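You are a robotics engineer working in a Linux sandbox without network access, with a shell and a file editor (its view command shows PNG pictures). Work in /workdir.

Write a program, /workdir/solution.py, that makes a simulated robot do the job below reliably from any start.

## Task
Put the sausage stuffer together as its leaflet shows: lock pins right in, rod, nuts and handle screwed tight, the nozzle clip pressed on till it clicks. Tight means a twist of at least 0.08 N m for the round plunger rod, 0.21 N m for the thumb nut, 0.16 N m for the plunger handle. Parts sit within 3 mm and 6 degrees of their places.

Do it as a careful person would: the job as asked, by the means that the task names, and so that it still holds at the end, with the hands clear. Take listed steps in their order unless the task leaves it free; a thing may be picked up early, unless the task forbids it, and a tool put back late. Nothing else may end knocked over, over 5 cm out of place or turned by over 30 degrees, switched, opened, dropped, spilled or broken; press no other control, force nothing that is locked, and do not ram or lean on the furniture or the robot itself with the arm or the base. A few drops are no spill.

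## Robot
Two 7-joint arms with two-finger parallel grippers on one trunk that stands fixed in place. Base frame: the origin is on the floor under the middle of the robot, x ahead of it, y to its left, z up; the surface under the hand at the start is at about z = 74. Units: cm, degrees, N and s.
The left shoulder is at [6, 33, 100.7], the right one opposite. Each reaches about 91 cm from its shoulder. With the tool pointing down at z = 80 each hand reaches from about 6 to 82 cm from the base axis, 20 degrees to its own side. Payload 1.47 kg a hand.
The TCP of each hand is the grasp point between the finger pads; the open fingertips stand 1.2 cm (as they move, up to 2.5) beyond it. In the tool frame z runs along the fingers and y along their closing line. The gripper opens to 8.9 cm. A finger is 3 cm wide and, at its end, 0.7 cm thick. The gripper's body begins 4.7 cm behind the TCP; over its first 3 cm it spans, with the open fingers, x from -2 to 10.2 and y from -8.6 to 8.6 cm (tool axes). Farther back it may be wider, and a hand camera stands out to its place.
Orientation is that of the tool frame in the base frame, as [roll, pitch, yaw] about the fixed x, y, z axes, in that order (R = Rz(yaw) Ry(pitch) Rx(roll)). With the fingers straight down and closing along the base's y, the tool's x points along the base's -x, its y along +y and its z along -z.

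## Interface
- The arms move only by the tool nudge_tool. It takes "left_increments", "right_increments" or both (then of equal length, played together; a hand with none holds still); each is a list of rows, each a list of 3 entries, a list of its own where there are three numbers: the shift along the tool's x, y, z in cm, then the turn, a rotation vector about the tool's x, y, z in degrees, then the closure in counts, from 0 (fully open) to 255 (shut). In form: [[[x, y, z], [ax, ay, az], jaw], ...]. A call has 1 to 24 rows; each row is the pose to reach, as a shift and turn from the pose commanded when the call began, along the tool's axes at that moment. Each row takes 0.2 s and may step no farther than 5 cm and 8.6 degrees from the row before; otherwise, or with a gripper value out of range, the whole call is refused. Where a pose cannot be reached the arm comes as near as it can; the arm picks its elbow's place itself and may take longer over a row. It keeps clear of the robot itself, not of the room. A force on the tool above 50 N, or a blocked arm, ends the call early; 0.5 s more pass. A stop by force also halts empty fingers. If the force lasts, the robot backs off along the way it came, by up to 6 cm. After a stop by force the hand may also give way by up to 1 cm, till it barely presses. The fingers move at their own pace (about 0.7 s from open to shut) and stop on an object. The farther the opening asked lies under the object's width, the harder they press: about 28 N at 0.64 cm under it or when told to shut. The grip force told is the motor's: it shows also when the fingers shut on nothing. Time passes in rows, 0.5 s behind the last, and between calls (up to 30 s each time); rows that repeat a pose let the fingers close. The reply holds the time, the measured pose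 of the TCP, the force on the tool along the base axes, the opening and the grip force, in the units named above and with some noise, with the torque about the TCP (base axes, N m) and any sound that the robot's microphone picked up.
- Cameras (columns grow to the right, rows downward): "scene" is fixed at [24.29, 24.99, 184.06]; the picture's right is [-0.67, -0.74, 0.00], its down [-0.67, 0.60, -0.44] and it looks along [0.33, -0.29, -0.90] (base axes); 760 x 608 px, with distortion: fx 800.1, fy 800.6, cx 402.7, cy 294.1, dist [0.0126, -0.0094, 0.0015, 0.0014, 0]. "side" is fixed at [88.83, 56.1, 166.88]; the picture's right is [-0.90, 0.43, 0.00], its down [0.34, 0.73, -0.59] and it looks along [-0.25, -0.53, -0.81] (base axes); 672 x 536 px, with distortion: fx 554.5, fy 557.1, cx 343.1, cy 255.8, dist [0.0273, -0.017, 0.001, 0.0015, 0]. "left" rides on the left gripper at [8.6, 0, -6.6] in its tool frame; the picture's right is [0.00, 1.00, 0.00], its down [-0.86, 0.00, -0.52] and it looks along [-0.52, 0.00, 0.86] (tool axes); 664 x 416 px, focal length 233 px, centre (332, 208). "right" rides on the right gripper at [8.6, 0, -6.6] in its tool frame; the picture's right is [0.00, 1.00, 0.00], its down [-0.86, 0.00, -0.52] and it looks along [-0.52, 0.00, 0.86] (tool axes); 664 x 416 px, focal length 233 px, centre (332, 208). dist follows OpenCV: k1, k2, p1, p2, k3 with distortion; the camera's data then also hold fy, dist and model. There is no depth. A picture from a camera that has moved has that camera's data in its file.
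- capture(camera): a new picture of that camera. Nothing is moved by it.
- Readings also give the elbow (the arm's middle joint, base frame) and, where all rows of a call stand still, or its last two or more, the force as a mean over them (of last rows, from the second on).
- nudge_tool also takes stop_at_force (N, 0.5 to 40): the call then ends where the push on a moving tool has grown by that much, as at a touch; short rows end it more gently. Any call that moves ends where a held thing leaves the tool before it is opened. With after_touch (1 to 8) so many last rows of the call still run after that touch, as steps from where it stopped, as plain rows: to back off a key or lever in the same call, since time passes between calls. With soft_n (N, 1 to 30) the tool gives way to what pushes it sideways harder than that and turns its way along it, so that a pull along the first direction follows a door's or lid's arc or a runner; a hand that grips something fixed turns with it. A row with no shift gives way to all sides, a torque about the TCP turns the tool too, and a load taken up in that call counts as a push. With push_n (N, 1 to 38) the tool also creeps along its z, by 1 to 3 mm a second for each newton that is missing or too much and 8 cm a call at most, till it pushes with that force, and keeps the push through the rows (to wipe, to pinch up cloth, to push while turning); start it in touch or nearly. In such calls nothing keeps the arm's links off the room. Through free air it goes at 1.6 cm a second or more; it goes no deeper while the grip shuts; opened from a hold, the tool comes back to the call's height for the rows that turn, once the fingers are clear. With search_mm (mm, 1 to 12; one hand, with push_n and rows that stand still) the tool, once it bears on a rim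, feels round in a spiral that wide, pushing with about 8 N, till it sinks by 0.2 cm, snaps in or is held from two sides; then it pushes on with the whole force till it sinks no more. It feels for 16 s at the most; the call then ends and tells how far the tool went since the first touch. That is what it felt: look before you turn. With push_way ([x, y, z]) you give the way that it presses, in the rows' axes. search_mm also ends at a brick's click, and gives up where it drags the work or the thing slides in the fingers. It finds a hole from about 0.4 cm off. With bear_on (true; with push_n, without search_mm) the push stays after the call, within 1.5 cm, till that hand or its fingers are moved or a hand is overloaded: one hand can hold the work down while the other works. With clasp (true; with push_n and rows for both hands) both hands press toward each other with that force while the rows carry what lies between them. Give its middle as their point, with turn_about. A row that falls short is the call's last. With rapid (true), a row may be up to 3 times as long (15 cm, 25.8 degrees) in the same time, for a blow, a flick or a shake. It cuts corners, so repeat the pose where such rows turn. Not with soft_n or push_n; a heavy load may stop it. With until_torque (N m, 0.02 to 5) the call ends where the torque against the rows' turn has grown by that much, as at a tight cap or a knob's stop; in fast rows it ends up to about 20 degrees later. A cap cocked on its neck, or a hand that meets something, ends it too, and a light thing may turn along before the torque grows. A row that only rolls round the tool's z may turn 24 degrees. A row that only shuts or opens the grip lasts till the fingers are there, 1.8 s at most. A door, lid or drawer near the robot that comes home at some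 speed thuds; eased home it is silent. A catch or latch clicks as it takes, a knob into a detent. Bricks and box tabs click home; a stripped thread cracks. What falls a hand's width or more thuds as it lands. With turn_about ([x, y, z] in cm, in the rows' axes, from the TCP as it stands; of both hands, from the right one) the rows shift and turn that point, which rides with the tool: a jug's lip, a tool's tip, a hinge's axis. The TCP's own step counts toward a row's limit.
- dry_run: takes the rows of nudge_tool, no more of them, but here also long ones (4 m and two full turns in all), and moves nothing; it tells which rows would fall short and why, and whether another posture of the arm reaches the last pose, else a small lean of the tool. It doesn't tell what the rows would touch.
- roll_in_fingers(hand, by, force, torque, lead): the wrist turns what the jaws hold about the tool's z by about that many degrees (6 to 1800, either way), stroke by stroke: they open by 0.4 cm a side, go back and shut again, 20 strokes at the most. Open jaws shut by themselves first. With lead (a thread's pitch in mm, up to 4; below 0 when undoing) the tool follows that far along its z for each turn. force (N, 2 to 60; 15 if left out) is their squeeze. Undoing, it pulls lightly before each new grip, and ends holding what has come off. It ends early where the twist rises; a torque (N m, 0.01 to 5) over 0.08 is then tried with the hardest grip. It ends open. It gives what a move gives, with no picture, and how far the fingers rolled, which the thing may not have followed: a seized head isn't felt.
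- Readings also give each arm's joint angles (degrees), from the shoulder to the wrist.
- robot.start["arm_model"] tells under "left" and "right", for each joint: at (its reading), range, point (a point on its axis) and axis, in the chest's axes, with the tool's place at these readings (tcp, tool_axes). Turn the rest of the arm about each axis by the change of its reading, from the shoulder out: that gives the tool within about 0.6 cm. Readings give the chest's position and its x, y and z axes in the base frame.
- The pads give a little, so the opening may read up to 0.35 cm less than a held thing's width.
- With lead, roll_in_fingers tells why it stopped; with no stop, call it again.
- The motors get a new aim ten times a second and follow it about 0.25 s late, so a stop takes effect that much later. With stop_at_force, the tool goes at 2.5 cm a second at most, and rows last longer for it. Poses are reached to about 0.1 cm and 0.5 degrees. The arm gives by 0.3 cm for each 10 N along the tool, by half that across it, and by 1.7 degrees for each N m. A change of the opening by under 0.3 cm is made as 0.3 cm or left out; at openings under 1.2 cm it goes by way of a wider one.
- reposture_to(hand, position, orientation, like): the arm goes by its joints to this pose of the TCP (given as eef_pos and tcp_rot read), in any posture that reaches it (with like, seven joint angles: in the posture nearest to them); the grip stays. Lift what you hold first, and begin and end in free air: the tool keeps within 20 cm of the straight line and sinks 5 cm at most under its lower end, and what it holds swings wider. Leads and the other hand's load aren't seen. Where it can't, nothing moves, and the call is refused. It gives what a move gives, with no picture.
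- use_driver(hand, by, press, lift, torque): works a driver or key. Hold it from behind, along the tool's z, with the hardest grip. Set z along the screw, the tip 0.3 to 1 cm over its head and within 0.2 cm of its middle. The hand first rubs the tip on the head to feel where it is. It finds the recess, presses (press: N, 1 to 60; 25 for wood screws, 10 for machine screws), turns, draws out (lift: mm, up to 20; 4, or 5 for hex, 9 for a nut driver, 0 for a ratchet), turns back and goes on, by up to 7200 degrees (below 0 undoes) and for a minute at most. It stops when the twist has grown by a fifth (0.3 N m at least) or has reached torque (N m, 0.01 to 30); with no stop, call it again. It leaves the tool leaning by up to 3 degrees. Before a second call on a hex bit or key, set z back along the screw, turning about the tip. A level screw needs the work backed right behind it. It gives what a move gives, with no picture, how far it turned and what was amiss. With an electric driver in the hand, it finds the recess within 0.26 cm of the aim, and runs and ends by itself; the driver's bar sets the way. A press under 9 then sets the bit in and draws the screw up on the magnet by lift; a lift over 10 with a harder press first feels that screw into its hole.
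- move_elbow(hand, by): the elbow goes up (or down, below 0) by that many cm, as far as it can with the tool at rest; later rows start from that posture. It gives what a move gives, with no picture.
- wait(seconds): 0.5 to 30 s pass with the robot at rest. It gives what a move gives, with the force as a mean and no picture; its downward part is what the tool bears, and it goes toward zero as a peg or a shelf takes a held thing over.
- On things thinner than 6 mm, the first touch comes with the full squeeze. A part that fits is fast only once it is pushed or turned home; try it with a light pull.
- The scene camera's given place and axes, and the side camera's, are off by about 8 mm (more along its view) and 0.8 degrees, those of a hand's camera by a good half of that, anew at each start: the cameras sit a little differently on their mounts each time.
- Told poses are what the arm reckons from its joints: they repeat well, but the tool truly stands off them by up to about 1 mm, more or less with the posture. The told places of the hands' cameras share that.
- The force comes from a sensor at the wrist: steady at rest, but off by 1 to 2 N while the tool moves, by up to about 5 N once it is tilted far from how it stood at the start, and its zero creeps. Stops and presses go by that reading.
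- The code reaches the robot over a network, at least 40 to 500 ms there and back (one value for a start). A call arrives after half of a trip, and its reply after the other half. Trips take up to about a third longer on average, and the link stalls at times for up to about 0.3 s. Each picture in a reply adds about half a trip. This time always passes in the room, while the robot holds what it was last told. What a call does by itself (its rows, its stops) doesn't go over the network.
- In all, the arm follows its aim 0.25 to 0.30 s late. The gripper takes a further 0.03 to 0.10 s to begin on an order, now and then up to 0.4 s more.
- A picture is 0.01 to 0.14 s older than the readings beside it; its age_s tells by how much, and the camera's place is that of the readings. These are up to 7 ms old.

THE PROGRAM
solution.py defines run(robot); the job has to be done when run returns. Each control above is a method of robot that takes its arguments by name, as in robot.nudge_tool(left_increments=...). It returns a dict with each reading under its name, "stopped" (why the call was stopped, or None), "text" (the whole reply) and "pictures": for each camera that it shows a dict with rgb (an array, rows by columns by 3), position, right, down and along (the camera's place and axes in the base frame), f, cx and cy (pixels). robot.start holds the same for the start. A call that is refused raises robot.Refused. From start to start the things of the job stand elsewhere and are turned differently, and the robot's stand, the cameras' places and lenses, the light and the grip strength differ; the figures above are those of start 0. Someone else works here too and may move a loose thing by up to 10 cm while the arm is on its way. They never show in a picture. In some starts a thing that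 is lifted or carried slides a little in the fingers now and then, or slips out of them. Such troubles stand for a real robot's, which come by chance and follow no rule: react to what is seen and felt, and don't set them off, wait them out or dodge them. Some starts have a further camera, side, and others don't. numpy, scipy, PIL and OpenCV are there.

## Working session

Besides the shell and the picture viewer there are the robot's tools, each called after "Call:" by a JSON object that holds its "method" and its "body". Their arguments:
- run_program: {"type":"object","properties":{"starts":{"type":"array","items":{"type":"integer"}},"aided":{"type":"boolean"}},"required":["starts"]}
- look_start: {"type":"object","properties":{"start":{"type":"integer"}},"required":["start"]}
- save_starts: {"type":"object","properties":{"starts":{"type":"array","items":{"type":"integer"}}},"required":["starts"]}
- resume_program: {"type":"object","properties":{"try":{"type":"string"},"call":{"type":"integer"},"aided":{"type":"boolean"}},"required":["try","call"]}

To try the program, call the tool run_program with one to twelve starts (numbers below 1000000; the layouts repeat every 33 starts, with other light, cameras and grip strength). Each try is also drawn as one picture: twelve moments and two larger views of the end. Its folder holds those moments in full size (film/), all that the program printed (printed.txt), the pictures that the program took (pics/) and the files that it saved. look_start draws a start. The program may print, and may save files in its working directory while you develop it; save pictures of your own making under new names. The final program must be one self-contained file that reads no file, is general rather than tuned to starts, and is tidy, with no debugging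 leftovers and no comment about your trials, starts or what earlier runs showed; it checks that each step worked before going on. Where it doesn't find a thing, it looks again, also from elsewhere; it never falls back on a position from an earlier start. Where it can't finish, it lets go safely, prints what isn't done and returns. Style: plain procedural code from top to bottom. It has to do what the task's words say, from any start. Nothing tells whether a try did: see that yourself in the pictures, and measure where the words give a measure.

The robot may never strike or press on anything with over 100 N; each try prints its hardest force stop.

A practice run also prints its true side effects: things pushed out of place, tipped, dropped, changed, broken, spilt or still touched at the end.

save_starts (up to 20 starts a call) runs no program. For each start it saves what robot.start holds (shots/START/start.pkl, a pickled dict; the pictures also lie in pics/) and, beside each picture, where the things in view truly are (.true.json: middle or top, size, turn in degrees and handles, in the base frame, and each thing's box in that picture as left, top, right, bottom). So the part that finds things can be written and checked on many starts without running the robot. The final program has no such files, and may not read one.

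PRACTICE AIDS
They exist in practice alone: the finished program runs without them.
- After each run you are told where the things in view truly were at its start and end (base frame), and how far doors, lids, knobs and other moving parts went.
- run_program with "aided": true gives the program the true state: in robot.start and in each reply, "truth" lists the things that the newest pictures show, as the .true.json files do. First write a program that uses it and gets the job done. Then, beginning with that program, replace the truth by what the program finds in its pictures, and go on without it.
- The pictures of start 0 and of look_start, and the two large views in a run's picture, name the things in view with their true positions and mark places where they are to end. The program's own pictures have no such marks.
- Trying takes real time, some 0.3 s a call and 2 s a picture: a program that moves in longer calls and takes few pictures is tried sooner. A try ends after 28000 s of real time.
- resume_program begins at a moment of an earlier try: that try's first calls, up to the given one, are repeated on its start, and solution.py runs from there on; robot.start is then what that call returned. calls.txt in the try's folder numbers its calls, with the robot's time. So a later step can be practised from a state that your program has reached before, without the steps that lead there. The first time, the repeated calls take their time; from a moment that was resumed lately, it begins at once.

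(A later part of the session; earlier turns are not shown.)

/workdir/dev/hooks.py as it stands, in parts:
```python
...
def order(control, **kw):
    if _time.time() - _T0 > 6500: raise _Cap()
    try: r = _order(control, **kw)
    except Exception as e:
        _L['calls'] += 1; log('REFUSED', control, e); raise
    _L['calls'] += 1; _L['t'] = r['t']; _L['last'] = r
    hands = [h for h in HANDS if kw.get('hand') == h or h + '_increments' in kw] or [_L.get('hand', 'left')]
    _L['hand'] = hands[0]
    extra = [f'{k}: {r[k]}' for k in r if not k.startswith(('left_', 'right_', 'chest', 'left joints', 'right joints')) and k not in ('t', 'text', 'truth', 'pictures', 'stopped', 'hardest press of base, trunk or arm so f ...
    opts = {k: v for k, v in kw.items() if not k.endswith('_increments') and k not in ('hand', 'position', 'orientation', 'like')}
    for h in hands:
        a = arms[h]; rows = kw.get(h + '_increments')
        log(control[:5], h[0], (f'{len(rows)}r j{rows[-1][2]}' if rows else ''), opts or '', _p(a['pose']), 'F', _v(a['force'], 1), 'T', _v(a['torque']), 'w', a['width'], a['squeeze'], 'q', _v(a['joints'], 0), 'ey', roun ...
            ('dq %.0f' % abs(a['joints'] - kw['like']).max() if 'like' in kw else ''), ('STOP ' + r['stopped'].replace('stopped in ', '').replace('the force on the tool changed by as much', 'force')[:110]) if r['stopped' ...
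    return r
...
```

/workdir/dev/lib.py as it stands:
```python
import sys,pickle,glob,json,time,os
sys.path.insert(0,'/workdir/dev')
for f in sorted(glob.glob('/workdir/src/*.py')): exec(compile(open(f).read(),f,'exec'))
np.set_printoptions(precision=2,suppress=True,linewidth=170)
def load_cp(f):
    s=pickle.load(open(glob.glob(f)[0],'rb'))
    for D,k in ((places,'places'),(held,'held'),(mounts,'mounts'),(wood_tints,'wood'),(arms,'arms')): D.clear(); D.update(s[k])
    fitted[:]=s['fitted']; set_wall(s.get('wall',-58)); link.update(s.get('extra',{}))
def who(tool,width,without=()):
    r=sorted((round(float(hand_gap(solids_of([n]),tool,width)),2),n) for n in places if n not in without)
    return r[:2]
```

```bash
cd /workdir && cat dev/k.sh dev/l.sh && grep -h "END real" runs/041_*/log.txt; grep -h BUG runs/041_*/log.txt | head; W=230 dev/l.sh 041_start10 535 600
```

```text
#!/bin/bash
# key lines only: k.sh RUN from to
W=${W:-170} /workdir/dev/l.sh "$@" | grep -v "] grip \|judged\|] find\|] nudge" 
#!/bin/bash
# compact log: l.sh RUN [from] [to]
f=/workdir/runs/$1/log.txt; [ -f $f ] || f=$(ls -d /workdir/runs/$1* | head -1)/log.txt
awk -v a=${2:-0} -v b=${3:-99999} '{n=substr($1,2)+0} $1 ~ /^\[[0-9]/ {on=(n>=a && n<=b)} on' $f | grep -v ' look \| repos ' | sed -E 's/ q( -?[0-9]+){7} ey -?[0-9]+//; s/np.float64//; s/stop_at_force/saf/; s/ +$//' | cut -c1-${W:-210}
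[1357 3496s] END real 6502 cpu 3407
[597 1152s] END real 2129 cpu 310
[666 1338s] END real 2320 cpu 383
[809 1525s] END real 2274 cpu 237
[824 1786s] END real 2694 cpu 363
[334 856s] END real 2796 cpu 956
[800 1663s] END real 2530 cpu 322
[882 1958s] END real 3376 cpu 681
[908 1888s] END real 2797 cpu 391
[764 1407s] END real 2475 cpu 352
[765 1425s] END real 2507 cpu 350
[728 1368s] END real 2303 cpu 277
[1357 3496s] BUG ~^^^^^^^^^^^^^^^^^^^^^^^^^^^^^^^^^^^^^^^^^^^^^^^^^^^^^
[535 957s] nudge r 1r j136  57.33 -0.51 96.47 | 179.9 0.0 -113.3 F -0.2 -0.2 0.2 T 0.03 -0.01 0.00 w 4.2 0.0
[536 960s] nudge r 13r j136  57.29 -0.49 96.46 | 179.9 0.1 -168.2 F -0.4 0.3 0.7 T -0.05 -0.05 0.00 w 4.2 0.0
[537 961s] nudge r 1r j136 {'saf': 8} 57.31 -0.49 96.45 | 179.9 0.0 -168.5 F -0.1 0.0 0.4 T 0.01 -0.02 0.00 w 4.2 0.0
[538 962s] nudge r 1r j255  57.31 -0.49 96.46 | 179.9 0.0 -168.5 F 0.0 -0.1 0.5 T 0.00 -0.02 0.00 w 2.87 28.4
[539 964s] nudge r 13r j255 {'until_torque': 0.065} 57.31 -0.49 96.45 | 179.9 0.0 164.7 F -0.6 -0.1 0.4 T -0.05 0.03 -0.07 w 2.87 28.1  STOP row 3 (right hand): the torque grew by the amount asked; the commanded pose is now the me
[540 965s] nudge r 1r j136  57.32 -0.50 96.45 | 179.9 0.0 164.7 F -0.1 -0.1 0.3 T 0.01 -0.02 0.01 w 4.17 0.1
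[541 966s] nudge r 2r j136  57.34 -0.50 96.49 | 179.9 0.1 -154.7 F 0.0 0.0 0.5 T 0.00 0.00 0.00 w 4.2 0.1
[542 966s] nudge r 1r j136 {'saf': 8} 57.36 -0.46 96.44 | 179.9 0.1 -154.9 F -0.1 -0.1 0.2 T 0.00 -0.03 0.00 w 4.2 0.1
[543 967s] nudge r 1r j255  57.37 -0.49 96.44 | 180.0 0.0 -154.9 F 0.1 -1.0 0.6 T -0.02 -0.01 -0.01 w 2.87 27.9
[544 968s] nudge r 2r j255  57.37 -0.49 96.44 | -180.0 0.1 -158.7 F 0.1 -0.4 0.3 T 0.02 -0.02 0.11 w 2.87 28.3
[545 970s] nudge r 2r j255  57.38 -0.50 96.44 | 179.9 0.1 -162.6 F 0.1 -0.3 0.2 T -0.01 -0.02 0.13 w 2.87 28.2
[546 970s] nudge r 2r j255  57.38 -0.50 96.44 | 179.9 0.1 -166.6 F 0.0 -0.5 0.3 T 0.02 0.00 0.17 w 2.87 28.0
[547 972s] nudge r 2r j255  57.38 -0.51 96.44 | 179.9 0.1 -170.7 F 0.1 -0.4 0.3 T -0.03 -0.03 0.21 w 2.87 27.6
[548 972s] nudge r 2r j255  57.39 -0.51 96.44 | 179.9 0.1 -174.5 F 0.2 -0.5 0.5 T -0.03 -0.05 0.25 w 2.87 27.8
[549 974s] nudge r 2r j255  57.39 -0.51 96.44 | 179.9 0.1 -178.3 F 0.2 -0.3 0.2 T 0.05 0.01 0.25 w 2.87 27.8
[550 975s] nudge r 2r j255  57.40 -0.52 96.44 | 179.9 0.1 177.9 F 0.4 -0.8 0.3 T 0.18 0.01 0.27 w 2.83 27.7
[551 976s] nudge r 2r j255  57.38 -0.52 96.44 | -180.0 0.3 173.8 F 1.4 -2.1 0.2 T 0.01 -0.07 0.43 w 2.83 27.7
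[551 976s] TIGHT nut 2 True 12
[552 977s] nudge r 1r j139  57.34 -0.46 96.46 | 180.0 -0.1 173.2 F -0.1 0.0 0.3 T 0.01 -0.03 0.01 w 4.09 0.0
[553 979s] nudge r 7r j139  57.30 -0.51 101.43 | 180.0 -0.1 173.2 F 0.1 0.0 0.3 T 0.00 0.01 0.02 w 4.09 0.0
[554 979s] machine moved -0.01 0.01 -0.01 0.00 -0.00 0.15 share 0.81
[554 979s] refit nut 2 57.38 -0.53 93.34 | 0.1 -0.0 2.7 moved 0.03 -0.09 0.02 share 0.91
[554 979s] CHECKPOINT handle
[554 979s] grip handle None cpu 0.9
[554 979s] grip handle ('left', '49.27 33.29 76.93 | 180.0 15.0 8.3', (2.85)) cpu 2.3
[556 987s] nudge l 1r j113  33.98 31.01 104.02 | 180.0 0.2 0.1 F 0.3 0.2 0.0 T -0.02 0.03 -0.01 w 4.97 0.1
[558 989s] refit handle 45.13 31.00 75.05 | -98.8 90.0 0.0 moved -0.11 -0.12 0.00 share 0.61
[558 989s] refit handle 45.14 31.01 75.06 | -98.8 90.0 0.0 moved -0.10 -0.12 0.01 share 0.61
[559 991s] nudge l 1r j113  50.18 33.41 80.80 | 180.0 14.9 8.9 F -0.5 0.0 0.2 T 0.03 -0.06 -0.02 w 4.97 0.1
[560 993s] nudge l 8r j113 {'saf': 8} 49.16 33.22 76.91 | 180.0 14.9 9.0 F -0.4 0.0 0.5 T 0.01 -0.07 -0.02 w 4.97 0.1
[561 994s] nudge l 1r j255  49.16 33.22 76.92 | 180.0 14.9 9.0 F -0.4 0.0 0.5 T 0.01 -0.05 -0.02 w 3.25 27.7
[562 996s] nudge l 4r j255 {'saf': 12} 49.11 33.22 79.01 | 180.0 14.8 9.0 F -0.4 0.1 -0.2 T 0.00 -0.09 -0.02 w 3.25 28.3
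[563 996s] held handle change -0.00 0.00 -0.01 0.00 -0.55 0.05 share 0.50
[563 996s] held handle change 0.15 0.03 -0.18 -0.17 -0.38 0.36 share 0.54
[566 1002s] held handle change 0.01 0.00 -0.02 -0.00 -0.32 0.06 share 0.65
[566 1002s] held handle change 0.17 0.02 -0.19 -0.14 0.34 0.23 share 0.67
[567 1004s] nudge r 1r j143  33.98 -26.98 104.02 | 180.0 -0.1 0.1 F 0.0 -0.2 0.2 T 0.02 0.01 0.02 w 4.09 0.0
[569 1006s] refit handle 39.85 2.85 97.94 | -86.8 26.1 -142.2 moved 0.03 -0.01 0.07 share 0.26
[569 1006s] refit handle 39.92 2.81 97.93 | -86.8 25.9 -142.3 moved 0.09 -0.05 0.06 share 0.26
[569 1006s] LOST handle 39.83 2.86 97.87 | -86.8 26.2 -142.2 [('plunger handle', [40.8, 1.6, 98.0], 30.0, 87, [93.1, 102.9])]
[569 1006s] PRINT Trouble: the handle is not where it was.
[569 1006s] RECOVER (False,) held ['handle'] lost []
[572 1010s] held handle change 0.02 0.00 -0.01 -0.02 -0.32 -0.15 share 0.62
[572 1010s] held handle change 0.18 0.02 -0.21 -0.23 0.75 0.09 share 0.68
[573 1012s] nudge r 1r j143  34.00 -27.02 104.04 | -179.9 0.0 0.0 F 0.0 0.0 0.2 T 0.00 0.00 0.01 w 4.09 0.0
[575 1015s] refit handle 39.79 2.86 97.92 | -87.3 25.8 -142.3 moved -0.02 -0.05 0.05 share 0.25
[575 1015s] refit handle 39.87 2.81 97.91 | -87.4 25.4 -142.5 moved 0.05 -0.11 0.04 share 0.26
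[575 1015s] LOST handle 39.81 2.91 97.87 | -87.3 26.0 -142.3 [('plunger handle', [40.7, 1.6, 98.0], 30.0, 87, [93.1, 102.9])]
[575 1015s] PRINT Trouble: the handle is not where it was.
[575 1015s] RECOVER (True,) held ['handle'] lost []
[575 1015s] grip handle ('left', '39.00 -6.00 77.60 | 180.0 0.0 -90.0', (0.62)) cpu 0.2
[575 1015s] grip handle ('left', '36.00 3.00 77.60 | 180.0 0.0 -90.0', (0.3)) cpu 0.1
[575 1015s] grip handle ('right', '39.00 -15.00 77.60 | 180.0 0.0 -90.0', (1.75)) cpu 0.4
[575 1015s] grip handle ('left', '39.00 -3.00 77.60 | 180.0 0.0 -54.0', (0.47)) cpu 0.2
[575 1015s] grip handle ('right', '39.00 -12.00 77.60 | 180.0 0.0 -54.0', (1.72)) cpu 0.5
[575 1015s] grip handle ('right', '60.00 -15.00 77.60 | 180.0 0.0 -54.0', (1.46)) cpu 0.2
[575 1015s] grip handle ('left', '39.00 -3.00 77.60 | 180.0 0.0 -18.0', (0.47)) cpu 0.2
[575 1015s] grip handle ('left', '36.00 -12.00 77.60 | 180.0 0.0 -18.0', (2.75)) cpu 0.3
[575 1015s] grip handle ('right', '60.00 -12.00 77.60 | -180.0 0.0 162.0', (1.47)) cpu 0.3
[575 1015s] grip handle ('left', '39.00 -6.00 77.60 | 180.0 0.0 18.0', (0.62)) cpu 0.3
[575 1015s] grip handle ('right', '60.00 -12.00 77.60 | 180.0 0.0 18.0', (1.47)) cpu 0.2
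[575 1015s] grip handle ('right', '36.00 -15.00 77.60 | 180.0 0.0 18.0', (2.04)) cpu 0.4
[575 1015s] grip handle ('left', '42.00 -6.00 77.60 | 180.0 0.0 54.0', (0.59)) cpu 0.3
[575 1015s] grip handle ('left', '36.00 -12.00 77.60 | 180.0 0.0 54.0', (2.75)) cpu 0.4
[575 1015s] grip handle ('left', '36.00 15.00 77.60 | -180.0 0.0 -126.0', (0.75)) cpu 0.3
[575 1015s] grip handle None cpu 1.0
[575 1015s] grip handle None cpu 0.9
[575 1015s] grip handle None cpu 0.5
[575 1015s] grip handle None cpu 1.1
[575 1015s] grip handle None cpu 1.0
[575 1015s] grip handle None cpu 0.9
[575 1015s] grip handle None cpu 1.0
[575 1015s] grip handle None cpu 0.6
[575 1015s] grip handle None cpu 1.0
[575 1015s] grip handle None cpu 1.1
[575 1015s] grip handle None cpu 1.0
[575 1015s] grip handle None cpu 1.1
[575 1015s] grip handle None cpu 1.1
[575 1015s] grip handle None cpu 0.9
[575 1015s] grip handle None cpu 0.4
[575 1015s] grip handle None cpu 0.8
[575 1015s] grip handle None cpu 0.7
[575 1015s] grip handle None cpu 0.7
[575 1015s] grip handle None cpu 0.9
[575 1015s] grip handle None cpu 0.9
[575 1015s] grip handle None cpu 0.9
[575 1015s] PRINT Trouble: the left arm has no clear way.
[575 1015s] RECOVER (False,) held ['handle'] lost []
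[578 1047s] held handle change 0.01 0.00 -0.01 -0.02 -0.06 -0.20 share 0.61
[578 1047s] held handle change 0.13 0.02 -0.15 -0.13 0.93 -0.03 share 0.67
[579 1049s] nudge r 1r j143  34.06 -27.03 104.00 | -179.9 0.0 0.0 F -0.1 -0.2 0.1 T 0.03 -0.02 -0.01 w 4.09 0.1
[581 1051s] refit handle 39.79 2.91 97.84 | -87.5 25.9 -142.3 moved -0.02 -0.01 -0.04 share 0.22
[581 1051s] refit handle 39.79 2.69 98.18 | -87.4 25.3 -142.5 moved -0.01 -0.23 0.30 share 0.26
[581 1051s] LOST handle 39.80 2.92 97.88 | -87.5 26.1 -142.3 [('plunger handle', [40.7, 1.6, 98.0], 31.0, 87, [93.1, 102.8])]
[581 1051s] PRINT Trouble: the handle is not where it was.
[581 1051s] RECOVER (True,) held ['handle'] lost []
[581 1051s] grip handle ('left', '39.00 -6.00 77.60 | 180.0 0.0 -90.0', (0.62)) cpu 0.3
[581 1051s] grip handle ('left', '36.00 3.00 77.60 | 180.0 0.0 -90.0', (0.3)) cpu 0.1
[581 1051s] grip handle ('right', '39.00 -15.00 77.60 | 180.0 0.0 -90.0', (1.75)) cpu 0.3
[581 1051s] grip handle ('left', '39.00 -3.00 77.60 | 180.0 0.0 -54.0', (0.47)) cpu 0.1
[581 1051s] grip handle ('right', '39.00 -12.00 77.60 | 180.0 0.0 -54.0', (1.72)) cpu 0.4
[581 1051s] grip handle ('right', '60.00 -15.00 77.60 | 180.0 0.0 -54.0', (1.46)) cpu 0.1
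[581 1051s] grip handle ('left', '39.00 -3.00 77.60 | 180.0 0.0 -18.0', (0.47)) cpu 0.2
[581 1051s] grip handle ('left', '36.00 -12.00 77.60 | 180.0 0.0 -18.0', (2.75)) cpu 0.3
[581 1051s] grip handle ('right', '60.00 -12.00 77.60 | 180.0 0.0 -18.0', (1.47)) cpu 0.3
[581 1051s] grip handle ('left', '39.00 -6.00 77.60 | 180.0 0.0 18.0', (0.62)) cpu 0.3
[581 1051s] grip handle ('right', '60.00 -12.00 77.60 | 180.0 0.0 18.0', (1.47)) cpu 0.2
[581 1051s] grip handle ('right', '36.00 -15.00 77.60 | 180.0 0.0 18.0', (2.04)) cpu 0.3
[581 1051s] grip handle ('left', '42.00 -6.00 77.60 | 180.0 0.0 54.0', (0.59)) cpu 0.2
[581 1051s] grip handle ('left', '36.00 -12.00 77.60 | 180.0 0.0 54.0', (2.75)) cpu 0.4
[581 1051s] grip handle ('left', '36.00 15.00 77.60 | -180.0 0.0 -126.0', (0.75)) cpu 0.2
[581 1051s] grip handle None cpu 1.1
[581 1051s] grip handle None cpu 1.0
[581 1051s] grip handle None cpu 0.5
[581 1051s] grip handle None cpu 1.1
[581 1051s] grip handle None cpu 0.9
[581 1051s] grip handle None cpu 0.8
[581 1051s] grip handle None cpu 1.0
[581 1051s] grip handle None cpu 0.7
[581 1051s] grip handle None cpu 1.0
[581 1051s] grip handle None cpu 1.3
[581 1051s] grip handle None cpu 0.9
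[581 1051s] grip handle None cpu 1.2
[581 1051s] grip handle None cpu 1.2
[581 1051s] grip handle None cpu 1.0
[581 1051s] grip handle None cpu 0.4
[581 1051s] grip handle None cpu 0.8
[581 1051s] grip handle None cpu 0.8
[581 1051s] grip handle None cpu 0.7
[581 1051s] grip handle None cpu 1.0
[581 1051s] grip handle None cpu 0.9
[581 1051s] grip handle None cpu 1.1
[581 1051s] PRINT Trouble: the left arm has no clear way.
[581 1051s] RECOVER (False,) held ['handle'] lost []
[584 1084s] held handle change 0.01 0.00 -0.01 -0.01 0.38 -0.01 share 0.66
[584 1084s] held handle change 0.10 0.01 -0.11 -0.02 0.98 0.12 share 0.69
[585 1086s] nudge r 1r j143  33.98 -26.99 103.98 | -179.9 -0.1 -0.2 F 0.0 -0.3 0.3 T 0.02 0.00 0.00 w 4.09 0.0
[587 1088s] refit handle 39.80 2.91 97.80 | -87.6 25.6 -141.8 moved 0.01 0.01 -0.05 share 0.24
[587 1088s] refit handle 39.82 2.68 98.11 | -87.3 25.1 -141.8 moved 0.03 -0.22 0.27 share 0.26
[587 1088s] LOST handle 39.79 2.90 97.84 | -87.5 25.7 -141.8 [('plunger handle', [40.7, 1.6, 97.9], 32.0, 88, [93.1, 102.8])]
[587 1088s] PRINT Trouble: the handle is not where it was.
[587 1088s] RECOVER (True,) held ['handle'] lost []
[587 1088s] grip handle ('left', '39.00 -6.00 77.60 | 180.0 0.0 -90.0', (0.62)) cpu 0.2
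[587 1088s] grip handle ('left', '36.00 3.00 77.60 | 180.0 0.0 -90.0', (0.3)) cpu 0.1
[587 1088s] grip handle ('right', '39.00 -15.00 77.60 | 180.0 0.0 -90.0', (1.75)) cpu 0.2
[587 1088s] grip handle ('left', '39.00 -3.00 77.60 | 180.0 0.0 -54.0', (0.47)) cpu 0.1
[587 1088s] grip handle ('right', '39.00 -12.00 77.60 | 180.0 0.0 -54.0', (1.72)) cpu 0.3
[587 1088s] grip handle ('right', '60.00 -15.00 77.60 | 180.0 0.0 -54.0', (1.46)) cpu 0.1
[587 1088s] grip handle ('left', '39.00 -3.00 77.60 | 180.0 0.0 -18.0', (0.47)) cpu 0.2
[587 1088s] grip handle ('left', '36.00 -12.00 77.60 | 180.0 0.0 -18.0', (2.75)) cpu 0.2
[587 1088s] grip handle ('right', '60.00 -12.00 77.60 | 180.0 0.0 -18.0', (1.47)) cpu 0.2
[587 1088s] grip handle ('left', '39.00 -6.00 77.60 | 180.0 0.0 18.0', (0.62)) cpu 0.2
[587 1088s] grip handle ('right', '60.00 -12.00 77.60 | 180.0 0.0 18.0', (1.47)) cpu 0.2
[587 1088s] grip handle ('right', '36.00 -15.00 77.60 | 180.0 0.0 18.0', (2.04)) cpu 0.3
[587 1088s] grip handle ('left', '42.00 -6.00 77.60 | 180.0 0.0 54.0', (0.59)) cpu 0.2
[587 1088s] grip handle ('left', '36.00 -12.00 77.60 | 180.0 0.0 54.0', (2.75)) cpu 0.3
[587 1088s] grip handle ('left', '36.00 15.00 77.60 | -180.0 0.0 -126.0', (0.75)) cpu 0.2
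[587 1088s] grip handle None cpu 0.8
[587 1088s] grip handle None cpu 0.7
[587 1088s] grip handle None cpu 0.4
[587 1088s] grip handle None cpu 0.8
[587 1088s] grip handle None cpu 0.6
[587 1088s] grip handle None cpu 0.6
[587 1088s] grip handle None cpu 0.7
[587 1088s] grip handle None cpu 0.5
[587 1088s] grip handle None cpu 0.7
[587 1088s] grip handle None cpu 0.8
[587 1088s] grip handle None cpu 0.7
[587 1088s] grip handle None cpu 0.9
[587 1088s] grip handle None cpu 0.9
[587 1088s] grip handle None cpu 0.8
[587 1088s] grip handle None cpu 0.3
[587 1088s] grip handle None cpu 0.6
[587 1088s] grip handle None cpu 0.6
[587 1088s] grip handle None cpu 0.6
[587 1088s] grip handle None cpu 0.7
[587 1088s] grip handle None cpu 0.7
[587 1088s] grip handle None cpu 0.8
[587 1088s] PRINT Trouble: the left arm has no clear way.
[587 1088s] RECOVER (False,) held ['handle'] lost []
[590 1114s] held handle change 0.01 0.00 -0.01 -0.01 0.18 -0.01 share 0.66
[590 1114s] held handle change 0.09 0.01 -0.10 0.02 0.63 0.09 share 0.68
[591 1116s] nudge r 1r j143  34.07 -27.00 103.97 | -179.9 0.0 0.0 F -0.1 -0.2 0.2 T 0.02 -0.01 0.00 w 4.09 0.0
[593 1118s] refit handle 39.87 2.99 97.61 | -87.6 25.8 -142.3 moved 0.04 0.09 -0.22 share 0.22
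[593 1118s] refit handle 39.81 2.68 98.13 | -87.2 25.7 -142.3 moved -0.02 -0.22 0.30 share 0.25
[593 1118s] LOST handle 39.83 2.90 97.83 | -87.5 25.7 -142.3 [('plunger handle', [40.7, 1.6, 97.9], 31.0, 87, [93.1, 102.8])]
[593 1118s] PRINT Trouble: the handle is not where it was.
[594 1122s] grip handle ('left', '39.00 -6.00 77.60 | 180.0 0.0 -90.0', (0.62)) cpu 0.2
[594 1122s] grip handle ('left', '36.00 3.00 77.60 | 180.0 0.0 -90.0', (0.3)) cpu 0.1
[594 1122s] grip handle ('right', '39.00 -15.00 77.60 | 180.0 0.0 -90.0', (1.75)) cpu 0.3
[594 1122s] grip handle ('left', '39.00 -3.00 77.60 | 180.0 0.0 -54.0', (0.47)) cpu 0.1
[594 1122s] grip handle ('right', '39.00 -12.00 77.60 | 180.0 0.0 -54.0', (1.72)) cpu 0.4
[594 1122s] grip handle ('right', '60.00 -15.00 77.60 | 180.0 0.0 -54.0', (1.46)) cpu 0.1
[594 1122s] grip handle ('left', '39.00 -3.00 77.60 | 180.0 0.0 -18.0', (0.47)) cpu 0.2
[594 1122s] grip handle ('left', '36.00 -12.00 77.60 | 180.0 0.0 -18.0', (2.75)) cpu 0.3
[594 1122s] grip handle ('right', '60.00 -12.00 77.60 | 180.0 0.0 -18.0', (1.47)) cpu 0.3
[594 1122s] grip handle ('left', '39.00 -6.00 77.60 | 180.0 0.0 18.0', (0.62)) cpu 0.3
[594 1122s] grip handle ('right', '60.00 -12.00 77.60 | 180.0 0.0 18.0', (1.47)) cpu 0.2
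[594 1122s] grip handle ('right', '36.00 -15.00 77.60 | 180.0 0.0 18.0', (2.04)) cpu 0.3
[594 1122s] grip handle ('left', '42.00 -6.00 77.60 | 180.0 0.0 54.0', (0.59)) cpu 0.2
[594 1122s] grip handle ('left', '36.00 -12.00 77.60 | 180.0 0.0 54.0', (2.75)) cpu 0.4
[594 1122s] grip handle ('left', '36.00 15.00 77.60 | -180.0 0.0 -126.0', (0.75)) cpu 0.2
[594 1122s] grip handle None cpu 1.0
[594 1122s] grip handle None cpu 0.9
[594 1122s] grip handle None cpu 0.5
[594 1122s] grip handle None cpu 0.9
[594 1122s] grip handle None cpu 0.8
[594 1122s] grip handle None cpu 0.7
[594 1122s] grip handle None cpu 0.8
[594 1122s] grip handle None cpu 0.7
[594 1122s] grip handle None cpu 1.0
[594 1122s] grip handle None cpu 1.0
[594 1122s] grip handle None cpu 0.9
[594 1122s] grip handle None cpu 1.1
[594 1122s] grip handle None cpu 1.0
[594 1122s] grip handle None cpu 1.0
[594 1122s] grip handle None cpu 0.4
[594 1122s] grip handle None cpu 0.9
[594 1122s] grip handle None cpu 0.9
[594 1122s] grip handle None cpu 0.8
[594 1122s] grip handle None cpu 1.0
[594 1122s] grip handle None cpu 1.0
[594 1122s] grip handle None cpu 1.1
[597 1152s] LOST handle 39.55 -1.89 78.11 | 44.3 89.7 -45.5 [('plunger handle', [40.7, 1.6, 97.9], 31.0, 87, [93.1, 102.8])]
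[597 1152s] PRINT Not done: handle, nozzle, clip.
[597 1152s] END real 2129 cpu 310
```

```bash
cd /workdir && cat src/50_sight.py src/66_locate.py src/65_survey.py
```

```text
# ---------------------------------------------------------------- looking

ON_BENCH = (0.5, 0.5, 0.03, 0, 0, 5)
IN_AIR = (0.25, 0.25, 0.25, 1, 1, 1)
IN_FINGERS = (0.3, 0.05, 0.15, 0.7, 3, 1.5)
SLID = (0.7, 0.05, 0.7, 0.7, 18, 1.5)


def look(hand):
    picture = link["robot"].capture(camera=hand)["pictures"][hand]
    return view_from(hand, picture)


def view_from(hand, picture):
    tool = arms[hand]["pose"].copy()
    tool[:3, :3] = Rotation.from_matrix(np.c_[picture["right"], picture["down"], picture["along"]]).as_matrix() @ MOUNT[:3, :3].T
    view = make_view(hand, picture, tool, arms[hand]["width"])
    view["robot"] = np.vstack([hand_solids(hand, tool), arm_solids(OTHER[hand])])
    return view


def fit_pose(model, pose, views, others, spread, frame, tries=1, trust=1):
    """Improve a pose, the less the more it is trusted, by a step along the frame's axes. Returns it and the share of edges that it meets."""
    blinds = [np.vstack([others, view["robot"]]) for view in views]
    spread = (np.array(spread) + 1e-5) / trust

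    def changed(numbers):
        return stepped(frame, numbers) @ np.linalg.inv(frame) @ pose

    def scenes(numbers):
        return [(view, camera_of(view), model, changed(numbers), blind) for view, blind in zip(views, blinds)]

    results = [fit(scenes, spread, (5, 3, 2, 2))]
    for first in np.random.default_rng(0).normal(size=(tries - 1, 6)):
        results.append(fit(scenes, spread, (14, 10, 7, 5, 3, 2, 2), first * spread * trust * (len(results) > 1)))
    most = max(count for _, _, count in results) + 1
    scores = [share * min(1.0, 1.5 * count / most) - 0.004 * trust * np.linalg.norm(numbers / spread) for numbers, share, count in results]
    numbers, share, _ = results[np.argmax(scores)]
    return changed(numbers), share


def refit(name, views, spread=ON_BENCH, tries=6):
    """Where the pictures show a thing that is near its known place."""
    return fit_pose(shape_of(name), places[name], views, solids_of(other for other in places if other != name), spread,
                    shift(*apply(places[name], middle_of(name))), tries)


def refit_machine(view):
    """Move the base and what is fitted to it to where the picture shows them. Returns how well it does."""
    names = [name for name in ["base"] + fitted if kind_of(name) in ("base", "gasket", "barrel", "post")]
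    machine = joined(*(moved(shape_of(name), places[name]) for name in names))
    level = shift(z=BENCH - places["base"][2, 3])
    change, share = fit_pose(machine, level, [view], solids_of(name for name in places if name not in names),
                             (0.15, 0.15, 0.05, 0, 0, 0.5), places["base"], 3)
    if share > 0.4:
        places.update({name: change @ places[name] for name in ["base"] + fitted})
    return share


def refit_top(name, view):
    """Where the upper end of a fitted part stands; it may be loose on its seat, or lean."""
    names = [name] + ["crossbar"] * (kind_of(name) == "post" and "crossbar" in fitted)
    model = joined(*(moved(shape_of(part), seat_of(part)) for part in names))
    top = apply(seat_of(name), 2 * middle_of(name))
    model["edges"] = model["edges"][np.linalg.norm(model["edges"][:, :3] - top, axis=1) < 6.2 - 1.7 * (len(names) - 1)]
    change, share = fit_pose(model, shift(*(places[name] - seat_of(name))[:2, 3]), [view], solids_of(other for other in places if other not in names),
                             (0.2, 0.2, 0, 0, 0, 0), places["base"], 6)
    if share > 0.45:
        places[name] = change @ seat_of(name)
    return share


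def refit_held(view, spread=IN_FINGERS, tries=8, trust=3):
    """How the picture shows the part lying in the fingers."""
    hand, tool = view["hand"], view["tool"]
    name, grip = held[hand]
    fingers = moved_solids(joined(pad_shape(view["width"]), linkage_shape(view["width"]))["solids"], tool)
    pose, share = fit_pose(shape_of(name), tool @ grip, [dict(view, robot=fingers)], solids_of(places), spread,
                           tool @ shift(z=fingertip(view["width"]) - 0.8), tries, trust)
    return inverse(tool) @ pose, share


def finger_edges(width):
    """The edges of the finger pads that the hand's own camera sees."""
    y, tip = width / 2 + 0.015, fingertip(width) - 0.2
    edges = []
    for side in SIDES:
        edges += [straight_edge((-1.43, side * y, tip - 3.4), (-1.43, side * y, tip - 0.4), (0, -side, 0), (-1, 0, 0), 0, BLACK),
                  straight_edge((-1.1, side * y, tip), (1.1, side * y, tip), (0, -side, 0), (0, 0, 1), 0, BLACK),
                  straight_edge((1.47, side * (y + 0.05), tip + 0.05), (1.47, side * (y + 0.45), tip + 0.05), (1, 0, 0), (0, 0, 1), 0, BLACK)]
    return shape(edges)


def calibrate(views):
    """Find how the cameras sit on the hands, from pictures of the base and of the fingers."""
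    start, others = dict(mounts), solids_of(name for name in places if name != "base")
    pads = [finger_edges(view["width"]) for view in views]
    blinds = [np.vstack([others, view["robot"]]) for view in views]

    def scenes(numbers):
        mount = {hand: stepped(start[hand], numbers[6 * k:6 * k + 6]) for k, hand in enumerate(HANDS, 1)}
        base = stepped(places["base"], numbers[:6])
        return [scene for view, edges, blind in zip(views, pads, blinds) for camera in [view["tool"] @ mount[view["hand"]]]
                for scene in ((view, camera, SHAPES["base"], base, blind), (view, camera, edges, view["tool"], others[:0]))]

    numbers, share, _ = fit(scenes, (1, 1, 0.05, 1e-4, 1e-4, 3) + (0.3, 0.3, 0.3, 0.5, 0.5, 0.5) * 2, (12, 9, 6, 4, 3, 2, 2))
    places["base"] = stepped(places["base"], numbers[:6])
    mounts.update({hand: stepped(start[hand], numbers[6 * k:6 * k + 6]) for k, hand in enumerate(HANDS, 1)})
    return share


def viewpoint(point, distance, bearing, slant, roll=0):
    """The tool's pose from which its camera looks at a point, along a bearing and so far off the vertical."""
    return shift(*point) @ turn(z=bearing) @ turn(y=180 - slant) @ turn(z=roll + 90) @ shift(z=-distance) @ inverse(MOUNT)


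# ---------------------------------------------------------------- finding the things

CELL = 4.0
IN_CELL = np.array([(x, y, 0) for x, y in itertools.product(np.arange(-1.75, 2, 0.5), repeat=2)])
RAISED = {"gasket": 1.2, "seal": 1.2, "nozzle": 1.0, "post": 0.8, "rod": 0.8}      # by their rails, cradle and rack
LYING, LEANING = (0.6, 0.6, 0.05, 0, 0, 6), (0.6, 0.6, 0.5, 8, 8, 6)
WELL_SEEN = 0.55
LARGEST_FIRST = ("base", "post 1", "post 2", "rod", "barrel", "piston", "nozzle", "gasket", "seal", "crossbar", "handle", "clip",
                 "pin 1", "pin 2", "nut 1", "nut 2")


def edge_maps(view):
    """For eight outward directions and each colour, how clearly the picture shows such an edge near every other pixel."""
    if "maps" not in view:
        planes = cv2.GaussianBlur(np.dstack([view["shades"], view["colours"]]), (0, 0), 0.7)
        down, right = np.gradient(planes, axis=(0, 1))
        maps = []
        for cosine, sine in about_z(np.arange(0, 360, 45))[:, :2, 0].astype(np.float32):
            out, along = cosine * right + sine * down, cosine * down[..., :3] - sine * right[..., :3]
            clear = np.maximum(np.linalg.norm(out[..., :3], axis=2) - 0.7 * np.linalg.norm(along, axis=2), 0) / (planes[..., 0] + 12)
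            tint = 0.3 + 0.9 * np.clip(-3 * out[..., 3:], -0.2, 0.8)
            tint[..., STEEL] = 0.7
            maps.append(cv2.GaussianBlur(cv2.dilate(tint * (clear / (clear + 0.04))[..., None], np.ones((3, 3))), (0, 0), 1.3)[::2, ::2])
        view["maps"] = (np.array(maps) - 0.6 * cv2.GaussianBlur(np.mean(maps, axis=0), (0, 0), 4)).astype(np.float16)
    return view["maps"]


def map_index(view, points):
    pixels = pixels_of(view, apply(inverse(camera_of(view)), points))[..., ::-1]
    return np.moveaxis(np.clip(pixels / 2 + 0.5, 0, np.array(edge_maps(view).shape[1:3]) - 1).astype(int), -1, 0)


def views_of(point, views, others, count):
    """The nearest views that show a point."""
    showing = [view for view in views if on_bench(view, point[None])[1][0] and not hidden(others, camera_of(view)[:3, 3], point[None])[0]]
    return sorted(showing, key=lambda view: np.linalg.norm(camera_of(view)[:3, 3] - point))[:count]


def support(model, pose, views):
    """How well the pictures bear out a pose, for each small shift of it within its cell."""
    total, count = np.zeros(len(IN_CELL)), 12
    for view in views:
        edge = outline(view, model, pose, model["solids"][:0], thin=1 + len(model["edges"]) // 160)
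        rows, columns = map_index(view, apply(pose, edge["points"]) + IN_CELL[:, None])
        total += edge_maps(view)[np.round(heading(edge["normals"].T) / 45).astype(int) % 8, rows, columns, edge["colour"]].sum(1, dtype=float)
        count += len(edge["points"])
    return total / count


def turned(name, rests):
    """These rests in all headings that look different."""
    kind, poses = kind_of(name), []
    size = np.linalg.norm(part_skin(kind)[:, :3] - middle_of(name), axis=1).max()
    for rest in rests:
        twins = [rest @ twin @ inverse(rest) for twin in SYMMETRIES.get(kind, ()) if kind != "base"]
        period = min([heading(twin[:, 0]) % 360 for twin in twins[1:] if twin[2, 2] > 0.999], default=360)
        count = 1 if period < 20 else int(period * np.clip(size / 90, 1 / 22, 1 / 9)) + 1
        poses += [turn(z=period * step / count) @ rest for step in range(count)]
    return poses


def taken_up(name, pose):
    """Whether another thing is known to be where this one would lie."""
    others = solids_of(other for other in places if other != name)
    offsets = [apply(inverse(places[other]) @ pose, middle_of(name)) for other in places if kind_of(other) == "leaflet" and other != name]
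    return any(x > 0 and abs(y) < 23 for x, y, _ in offsets) or np.mean(distances(others, apply(pose, part_skin(kind_of(name))[:, :3])).min(0, initial=9) < 0.15) > 0.35


def sweep(name, poses, views, xs=(24, 98), ys=(-60, 54)):
    """The likeliest places of a thing that lies in one of these poses, the best first."""
    model, others, found = shape_of(name), solids_of(other for other in places if other != name), []
    colour = np.bincount(model["edges"][:, 13].astype(int), minlength=6).dot(np.diag((0.01, 1, 1, 1, 1, 1))).argmax()
    for x, y in itertools.product(np.arange(*xs, CELL), np.arange(max(ys[0], ROOM["wall"] + 3), ys[1], CELL)):
        point = apply(shift(x, y) @ poses[0], middle_of(name))
        near = views_of(point + Z, views, others, 3)
        if near and (len(poses) < 5 or np.mean([edge_maps(view)[(..., *map_index(view, point + 1.7 * IN_CELL), colour)].max() for view in near]) > 0.3):
            for pose in poses:
                scores = support(model, shift(x, y) @ pose, near)
                found.append((scores.max(), shift(*IN_CELL[scores.argmax()] + (x, y, 0)) @ pose))
    best = []
    for _, pose in sorted(found, key=lambda pair: -pair[0]):
        if len(best) < 8 and all(apart(other, pose) > 1.5 for other in best) and not taken_up(name, pose):
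            best.append(pose)
    return best


def judged(name, pose, views, spread=LYING):
    """Fit a thing to the nearest pictures. Returns its pose and how well they show it."""
    middle, others = apply(pose, middle_of(name)), solids_of(other for other in places if other != name)
    pose, share = fit_pose(shape_of(name), pose, views_of(middle + Z, views, others, 5), others, spread, shift(*middle), 2)
    return pose, 0.0 if taken_up(name, pose) else share


def belief(name, pose, share):
    """A lost part is more likely near where it was than far from there."""
    return share - (0.12 * ramp(np.linalg.norm(pose[:2, 3] - lost[name][:2]), 15, 50) if share and name in lost else 0)


def best_judged(name, poses, views, spread=LYING):
    return max((judged(name, pose, views, spread) for pose in poses), key=lambda result: belief(name, *result), default=(None, 0.0))


def find(name, views):
    """Search for a part: lying as it does in the kit, then in any other way, then on its seat or on top of something."""
    rests, kind = rests_of(name), kind_of(name)
    usual = [shift(z=RAISED[kind]) @ resting(name, np.eye(4))] if kind in RAISED else rests[:1]
    pose, share = best_judged(name, sweep(name, turned(name, usual), views), views)
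    for more, spread in ((rests[kind not in RAISED:], LYING), ([shift(z=1.4) @ rest for rest in rests], LEANING)):
        if share < 0.72 and more:
            seats = [seat_of(name) @ shift(z=up) @ turn(z=angle) for up in (0, 0.7) for angle in range(0, 180, 20 if kind == "handle" else 180)]
            poses = sweep(name, turned(name, more), views) + seats
            other, better = best_judged(name, poses, views, spread)
            if belief(name, other, better) > belief(name, pose, share) + (0.08 if spread == LEANING else 0.02):
                pose, share = other, better
    if share > WELL_SEEN:
        places[name] = pose
        del lost[name]
        places.update({part: seat_of(part) for part in fitted if name == "base"})


def take_stock(views):
    """Check each loose part against the pictures, and search for those that are not where they were."""
    for name in loose_parts():
        pose, share = judged(name, places[name], views)
        if share > WELL_SEEN:
            places[name] = pose
        elif 0 < share < 0.4:
            note_lost(name, places[name])
    for name in LARGEST_FIRST:
        if name in lost:
            find(name, views)


def find_lost():
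    """Look over the whole bench and then closely where a part was last, and again from elsewhere, till all are found."""
    for offset in ((0, 0), (5, -7), (-4, 7)):
        places.update({"missing " + name: shift(*point[:2], BENCH + 1.5 + 2 * middle_of(name)[2]) for name, point in lost.items()})
        views = bench_views("left", offset) + bench_views("right", offset)
        for point in lost.values() if any(offset) else ():
            views += close_views("left", np.r_[point[:2], BENCH + 2]) + close_views("right", np.r_[point[:2], BENCH + 2])
        for name in lost:
            del places["missing " + name]
        take_stock(views)
        if not lost:
            return
    raise Trouble("the " + " and the ".join(lost) + " cannot be found")


def find_base(views):
    """The base is the first thing to be found, as it tells how the cameras sit on the hands."""
    for pose in sweep("base", turned("base", rests_of("base")), views)[:3]:
        places["base"] = pose
        mounts.update({hand: MOUNT for hand in HANDS})
        calibrate(views)
        pose, share = best_judged("base", [places["base"] @ twin for twin in TWO_WAYS], views)
        if share > WELL_SEEN:
            places["base"] = pose
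            return True
    places.clear()
    return False


def find_fixtures(views):
    """The leaflets, and the rack with what stands in it."""
    for name in ("leaflet 1", "leaflet 2"):
        poses = [resting(name, turn(z=yaw)) for yaw in range(-18, 19, 3)]
        pose, share = best_judged(name, sweep(name, poses, views, (68, 98), (-40, 84)), views)
        places.update({name: pose} if share > 0.45 else {})
    pose, share = best_judged("full_rack", sweep("full_rack", turned("full_rack", rests_of("full_rack")), views), views)
    if share > 0.45:
        places.update({name: pose @ stand for name, stand in IN_RACK.items()}, rack=pose)


def survey():
    """Find everything on the bench."""
    views = []
    for offset in ((0, 0), (5, -7), (-4, 7)):
        places.clear()
        places["unknown"] = shift(z=BENCH)
        views += bench_views("left", offset) + bench_views("right", offset)
        del places["unknown"]
        if find_base(views):
            break
    else:
        raise Trouble("the base cannot be found")
    find_fixtures(views)
    lost.update({name: np.array(MEETING_PLACE) for name in SEATS if name not in places})
    take_stock(views)
    if lost:
        find_lost()
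    gasket, seal = places["gasket"][:3, 3], places["seal"][:3, 3]
    places["rails"] = shift(*(0.53 * gasket + 0.47 * seal)[:2], BENCH) @ turn(z=heading(gasket - seal) - 90)
    places["cradle"] = shift(*places["nozzle"][:2, 3], BENCH) @ turn(z=heading(places["nozzle"][:3, 0]))
    for hand in ("right", "left"):
        views += close_views(hand, apply(places["base"], (-1, 0, 4)))
    calibrate(views)
    for kind in ("post", "pin", "nut"):
        places[kind + " 2"], places[kind + " 1"] = sorted((places[kind + " 1"], places[kind + " 2"]), key=lambda pose: pose[1, 3])


# ---------------------------------------------------------------- looking round

def look_from(hand, tools):
    """Take a picture from the first of these poses that the hand can get to. Returns a list of it, or an empty one."""
    solids = np.vstack([obstacles(), arm_solids(OTHER[hand])])
    for tool in tools:
        if spare_reach(hand, tool) > 1.5 and hand_gap(solids, tool, WIDEST) > 3 and best_posture(hand, tool, solids)[1] < 6:
            travel(hand, tool)
            return [look(hand)]
    return []


def bench_views(hand, offset):
    """Pictures of a hand's half of the bench."""
    make_way_for(hand)
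    if hand not in held:
        set_jaws(hand, WIDEST)
    views = []
    side = np.sign(SHOULDERS[hand][1])
    for x, y, tilt, yaw in ((39, 12, 0, 0), (56, 13, 15, 5), (57, 30, 15, 20), (39, 29, 0, 25)):
        views += look_from(hand, (shift(x - back + offset[0], side * (y + offset[1]), 102 + up) @ turn(z=-side * yaw) @ turn(y=-tilt) @ DOWN
                                  for back, up in ((0, 0), (0, 4), (4, 8), (10, 8))))
    return views


def close_views(hand, point):
    """Pictures of a place from several sides."""
    make_way_for(hand)
    ahead, views = heading(point - SHOULDERS[hand]), []
    for bearing, roll, slants in ((ahead, 0, range(30, 70, 5)), (ahead, 180, range(-10, 40, 5)), (ahead * 2.5, 0, range(55, 80, 5))):
        views += look_from(hand, (viewpoint(point, distance, bearing, slant, roll) for slant in slants for distance in (21, 25)))
    return views


def on_bench(view, grid):
    """The pixels of a grid of points, and which of these the picture shows."""
    seen = apply(inverse(camera_of(view)), grid)
    pixels = pixels_of(view, seen)
    shown = (seen[..., 2] > 1) & (pixels > 0).all(-1) & (pixels < view["shades"].shape[1::-1]).all(-1)
    shown[shown] = ~hidden(view["robot"], camera_of(view)[:3, 3], grid[shown], margin=-0.3)
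    return pixels, shown


def find_wall(view):
    """The wall stands where the bench's wood ends on the right, and no nearer than the elbow is now."""
    ys = np.arange(-42, -70, -0.2)
    pixels, shown = on_bench(view, np.stack(np.meshgrid(np.arange(30, 60), ys, BENCH), axis=-1)[:, :, 0])
    shades = sample(view["shades"], pixels)
    warmth = np.ma.median(np.ma.array(shades[..., 1:].sum(2) / (shades[..., 0] + 12), mask=~shown), axis=1)
    edge = ys[3 + (warmth[:-6] - warmth[6:]).argmax()]
    set_wall(0)
    set_wall(min(edge, wall_room("right", arms["right"]["joints"])[0]))
```

```bash
cd /workdir && sed -i 's/_T0 > 6500/_T0 > 3900/' dev/hooks.py && cat dev/v.py | head -30; python3 dev/v.py 041_start10 "566 569" 2 664 handle; grep -h "refit handle\|refit clip\|refit nozzle" runs/041_start{3,5,6,7,9,11,12,13,32}/log.txt | awk '{print $1,$4,$7,$NF}' | tr '\n' ';'
```

```text
# usage: v.py RUN "ids" [cols] [size] [names for overlay/crop, comma separated; '-' none] [raw]
exec(open('/workdir/dev/lib.py').read())
def load_view(run,i,after=False):
    f=glob.glob(f'{run}/v{int(i):04d}?.pkl')[0]; d=pickle.load(open(f,'rb')); s=d['state']
    for D,k in ((places,'places'),(held,'held'),(mounts,'mounts'),(wood_tints,'wood'),(arms,'arms')): D.clear(); D.update(s[k])
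    fitted[:]=s['fitted']; set_wall(s.get('wall',-58)); link.update(s.get('extra',{}))
    pic=dict(d['pic'],rgb=cv2.imread(f[:-3]+'png')[:,:,::-1].copy())
    v=make_view(d['hand'],pic,d['tool'],d['width']); v['robot']=d['robot']; v['rgb']=pic['rgb']; v['name']=str(i); v['truth']=d['truth']
    return v
def tile(v,items,size=520,draw=True,pad=14,gain=None):
    E=[outline(v,m,p,o) for m,p,o in items]; E=[e for e in E if len(e['pixels'])>2]
    if E:
        px=np.vstack([e['pixels'] for e in E]); lo=px.min(0)-pad; hi=px.max(0)+pad
    else: lo=np.zeros(2); hi=np.array([664,416.])
    s=size/max(hi-lo); M=np.array([[s,0,-lo[0]*s],[0,s,-lo[1]*s]])
    im=cv2.warpAffine(v['rgb'][:,:,::-1],M,(int((hi-lo)[0]*s),int((hi-lo)[1]*s)),flags=cv2.INTER_CUBIC)
    im=(255*(im/255.*(gain or min(2.5,215/np.percentile(im,98)))).clip(0,1)**0.8).astype(np.uint8)
    for e in E if draw else ():
        miss,cl=match_edges(v,e,2)
        for q,m,c in zip(e['pixels'],miss,cl): cv2.circle(im,tuple(((q-lo)*s*4).astype(int)),5,(0,255,0) if abs(m)<1 and c>0.25 else (255,0,255),-1,cv2.LINE_AA,2)
    if v['tool'][0,0]<0.3: im=im[::-1,::-1].copy()
    cv2.putText(im,v['name'],(4,16),0,0.5,(0,255,255),1); return im
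def sheet(tiles,cols,out='/workdir/tmp/a.png'):
    rows=[]
    for i in range(0,len(tiles),cols):
        r=tiles[i:i+cols]; H=max(t.shape[0] for t in r); rows.append(np.hstack([cv2.copyMakeBorder(t,0,H-t.shape[0],0,2,0) for t in r]))
    W=max(r.shape[1] for r in rows); cv2.imwrite(out,np.vstack([cv2.copyMakeBorder(r,0,2,0,W-r.shape[1],0) for r in rows]))
def items_of(v,names):
    it=[]
    fingers=moved_solids(joined(pad_shape(v['width']),linkage_shape(v['width']))['solids'],v['tool'])
[627 handle 73.99 0.88;[731 handle 96.36 0.65;[735 nozzle 76.82 0.85;[752 nozzle 77.94 0.85;[760 clip 74.71 0.95;[794 clip 79.71 0.89;[621 handle 75.19 0.67;[638 handle 97.10 0.83;[745 handle 96.56 0.86;[749 nozzle 76.89 0.91;[770 nozzle 77.73 0.87;[775 clip 74.73 0.66;[797 clip 74.66 0.70;[804 clip 74.65 0.61;[804 clip 74.63 0.62;[817 clip 75.39 0.47;[822 clip 75.39 0.49;[822 clip 75.39 0.49;[844 clip 75.39 0.36;[873 clip 74.71 0.57;[873 clip 74.70 0.59;[901 clip 79.65 0.88;[586 handle 75.07 0.56;[586 handle 75.05 0.56;[600 handle 97.20 0.72;[706 handle 96.34 0.66;[710 nozzle 76.81 0.84;[727 nozzle 77.93 0.82;[731 clip 74.68 0.91;[760 clip 79.74 0.82;[571 handle 75.13 0.63;[571 handle 75.12 0.63;[585 handle 97.19 0.71;[700 handle 96.44 0.75;[704 nozzle 76.85 0.92;[722 nozzle 77.84 0.94;[727 clip 74.71 0.98;[761 clip 79.77 0.72;[543 handle 75.06 0.54;[543 handle 75.06 0.54;[556 handle 97.15 0.72;[667 handle 96.64 0.82;[673 handle 96.28 0.86;[677 nozzle 76.78 0.85;[695 nozzle 77.95 0.82;[699 clip 74.68 0.89;[723 clip 79.75 0.77;[37 clip 74.69 0.91;[49 clip 74.65 0.89;[620 handle 75.06 0.59;[620 handle 75.08 0.59;[633 handle 97.68 0.22;[633 handle 97.91 0.31;[639 handle 97.70 0.23;[639 handle 97.89 0.31;[645 handle 97.91 0.27;[645 handle 97.89 0.33;[651 handle 97.86 0.27;[651 handle 97.82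 0.30;[657 handle 97.66 0.23;[657 handle 98.04 0.30;[665 handle 75.07 0.69;[614 handle 75.11 0.69;[630 handle 97.22 0.76;[746 handle 96.54 0.85;[750 nozzle 76.79 0.89;[767 nozzle 77.77 0.89;[772 clip 74.65 0.71;[802 clip 79.73 0.89;[37 handle 75.10 0.61;[37 handle 75.09 0.61;[49 handle 75.08 0.53;[52 clip 74.67 0.83;[65 clip 74.66 0.74;[646 handle 75.10 0.54;[646 handle 75.12 0.54;[656 handle 95.21 0.81;[764 handle 96.12 0.44;[768 nozzle 76.91 0.83;[786 nozzle 77.94 0.83;[792 clip 74.72 0.67;[819 clip 79.74 0.79;[677 handle 75.08 0.45;[677 handle 75.07 0.47;[691 handle 97.16 0.73;[800 handle 96.43 0.74;[804 nozzle 76.76 0.88;[822 nozzle 77.83 0.88;[827 clip 74.63 0.86;[839 clip 74.66 0.78;[842 clip 74.65 0.72;[876 clip 79.78 0.67;
```

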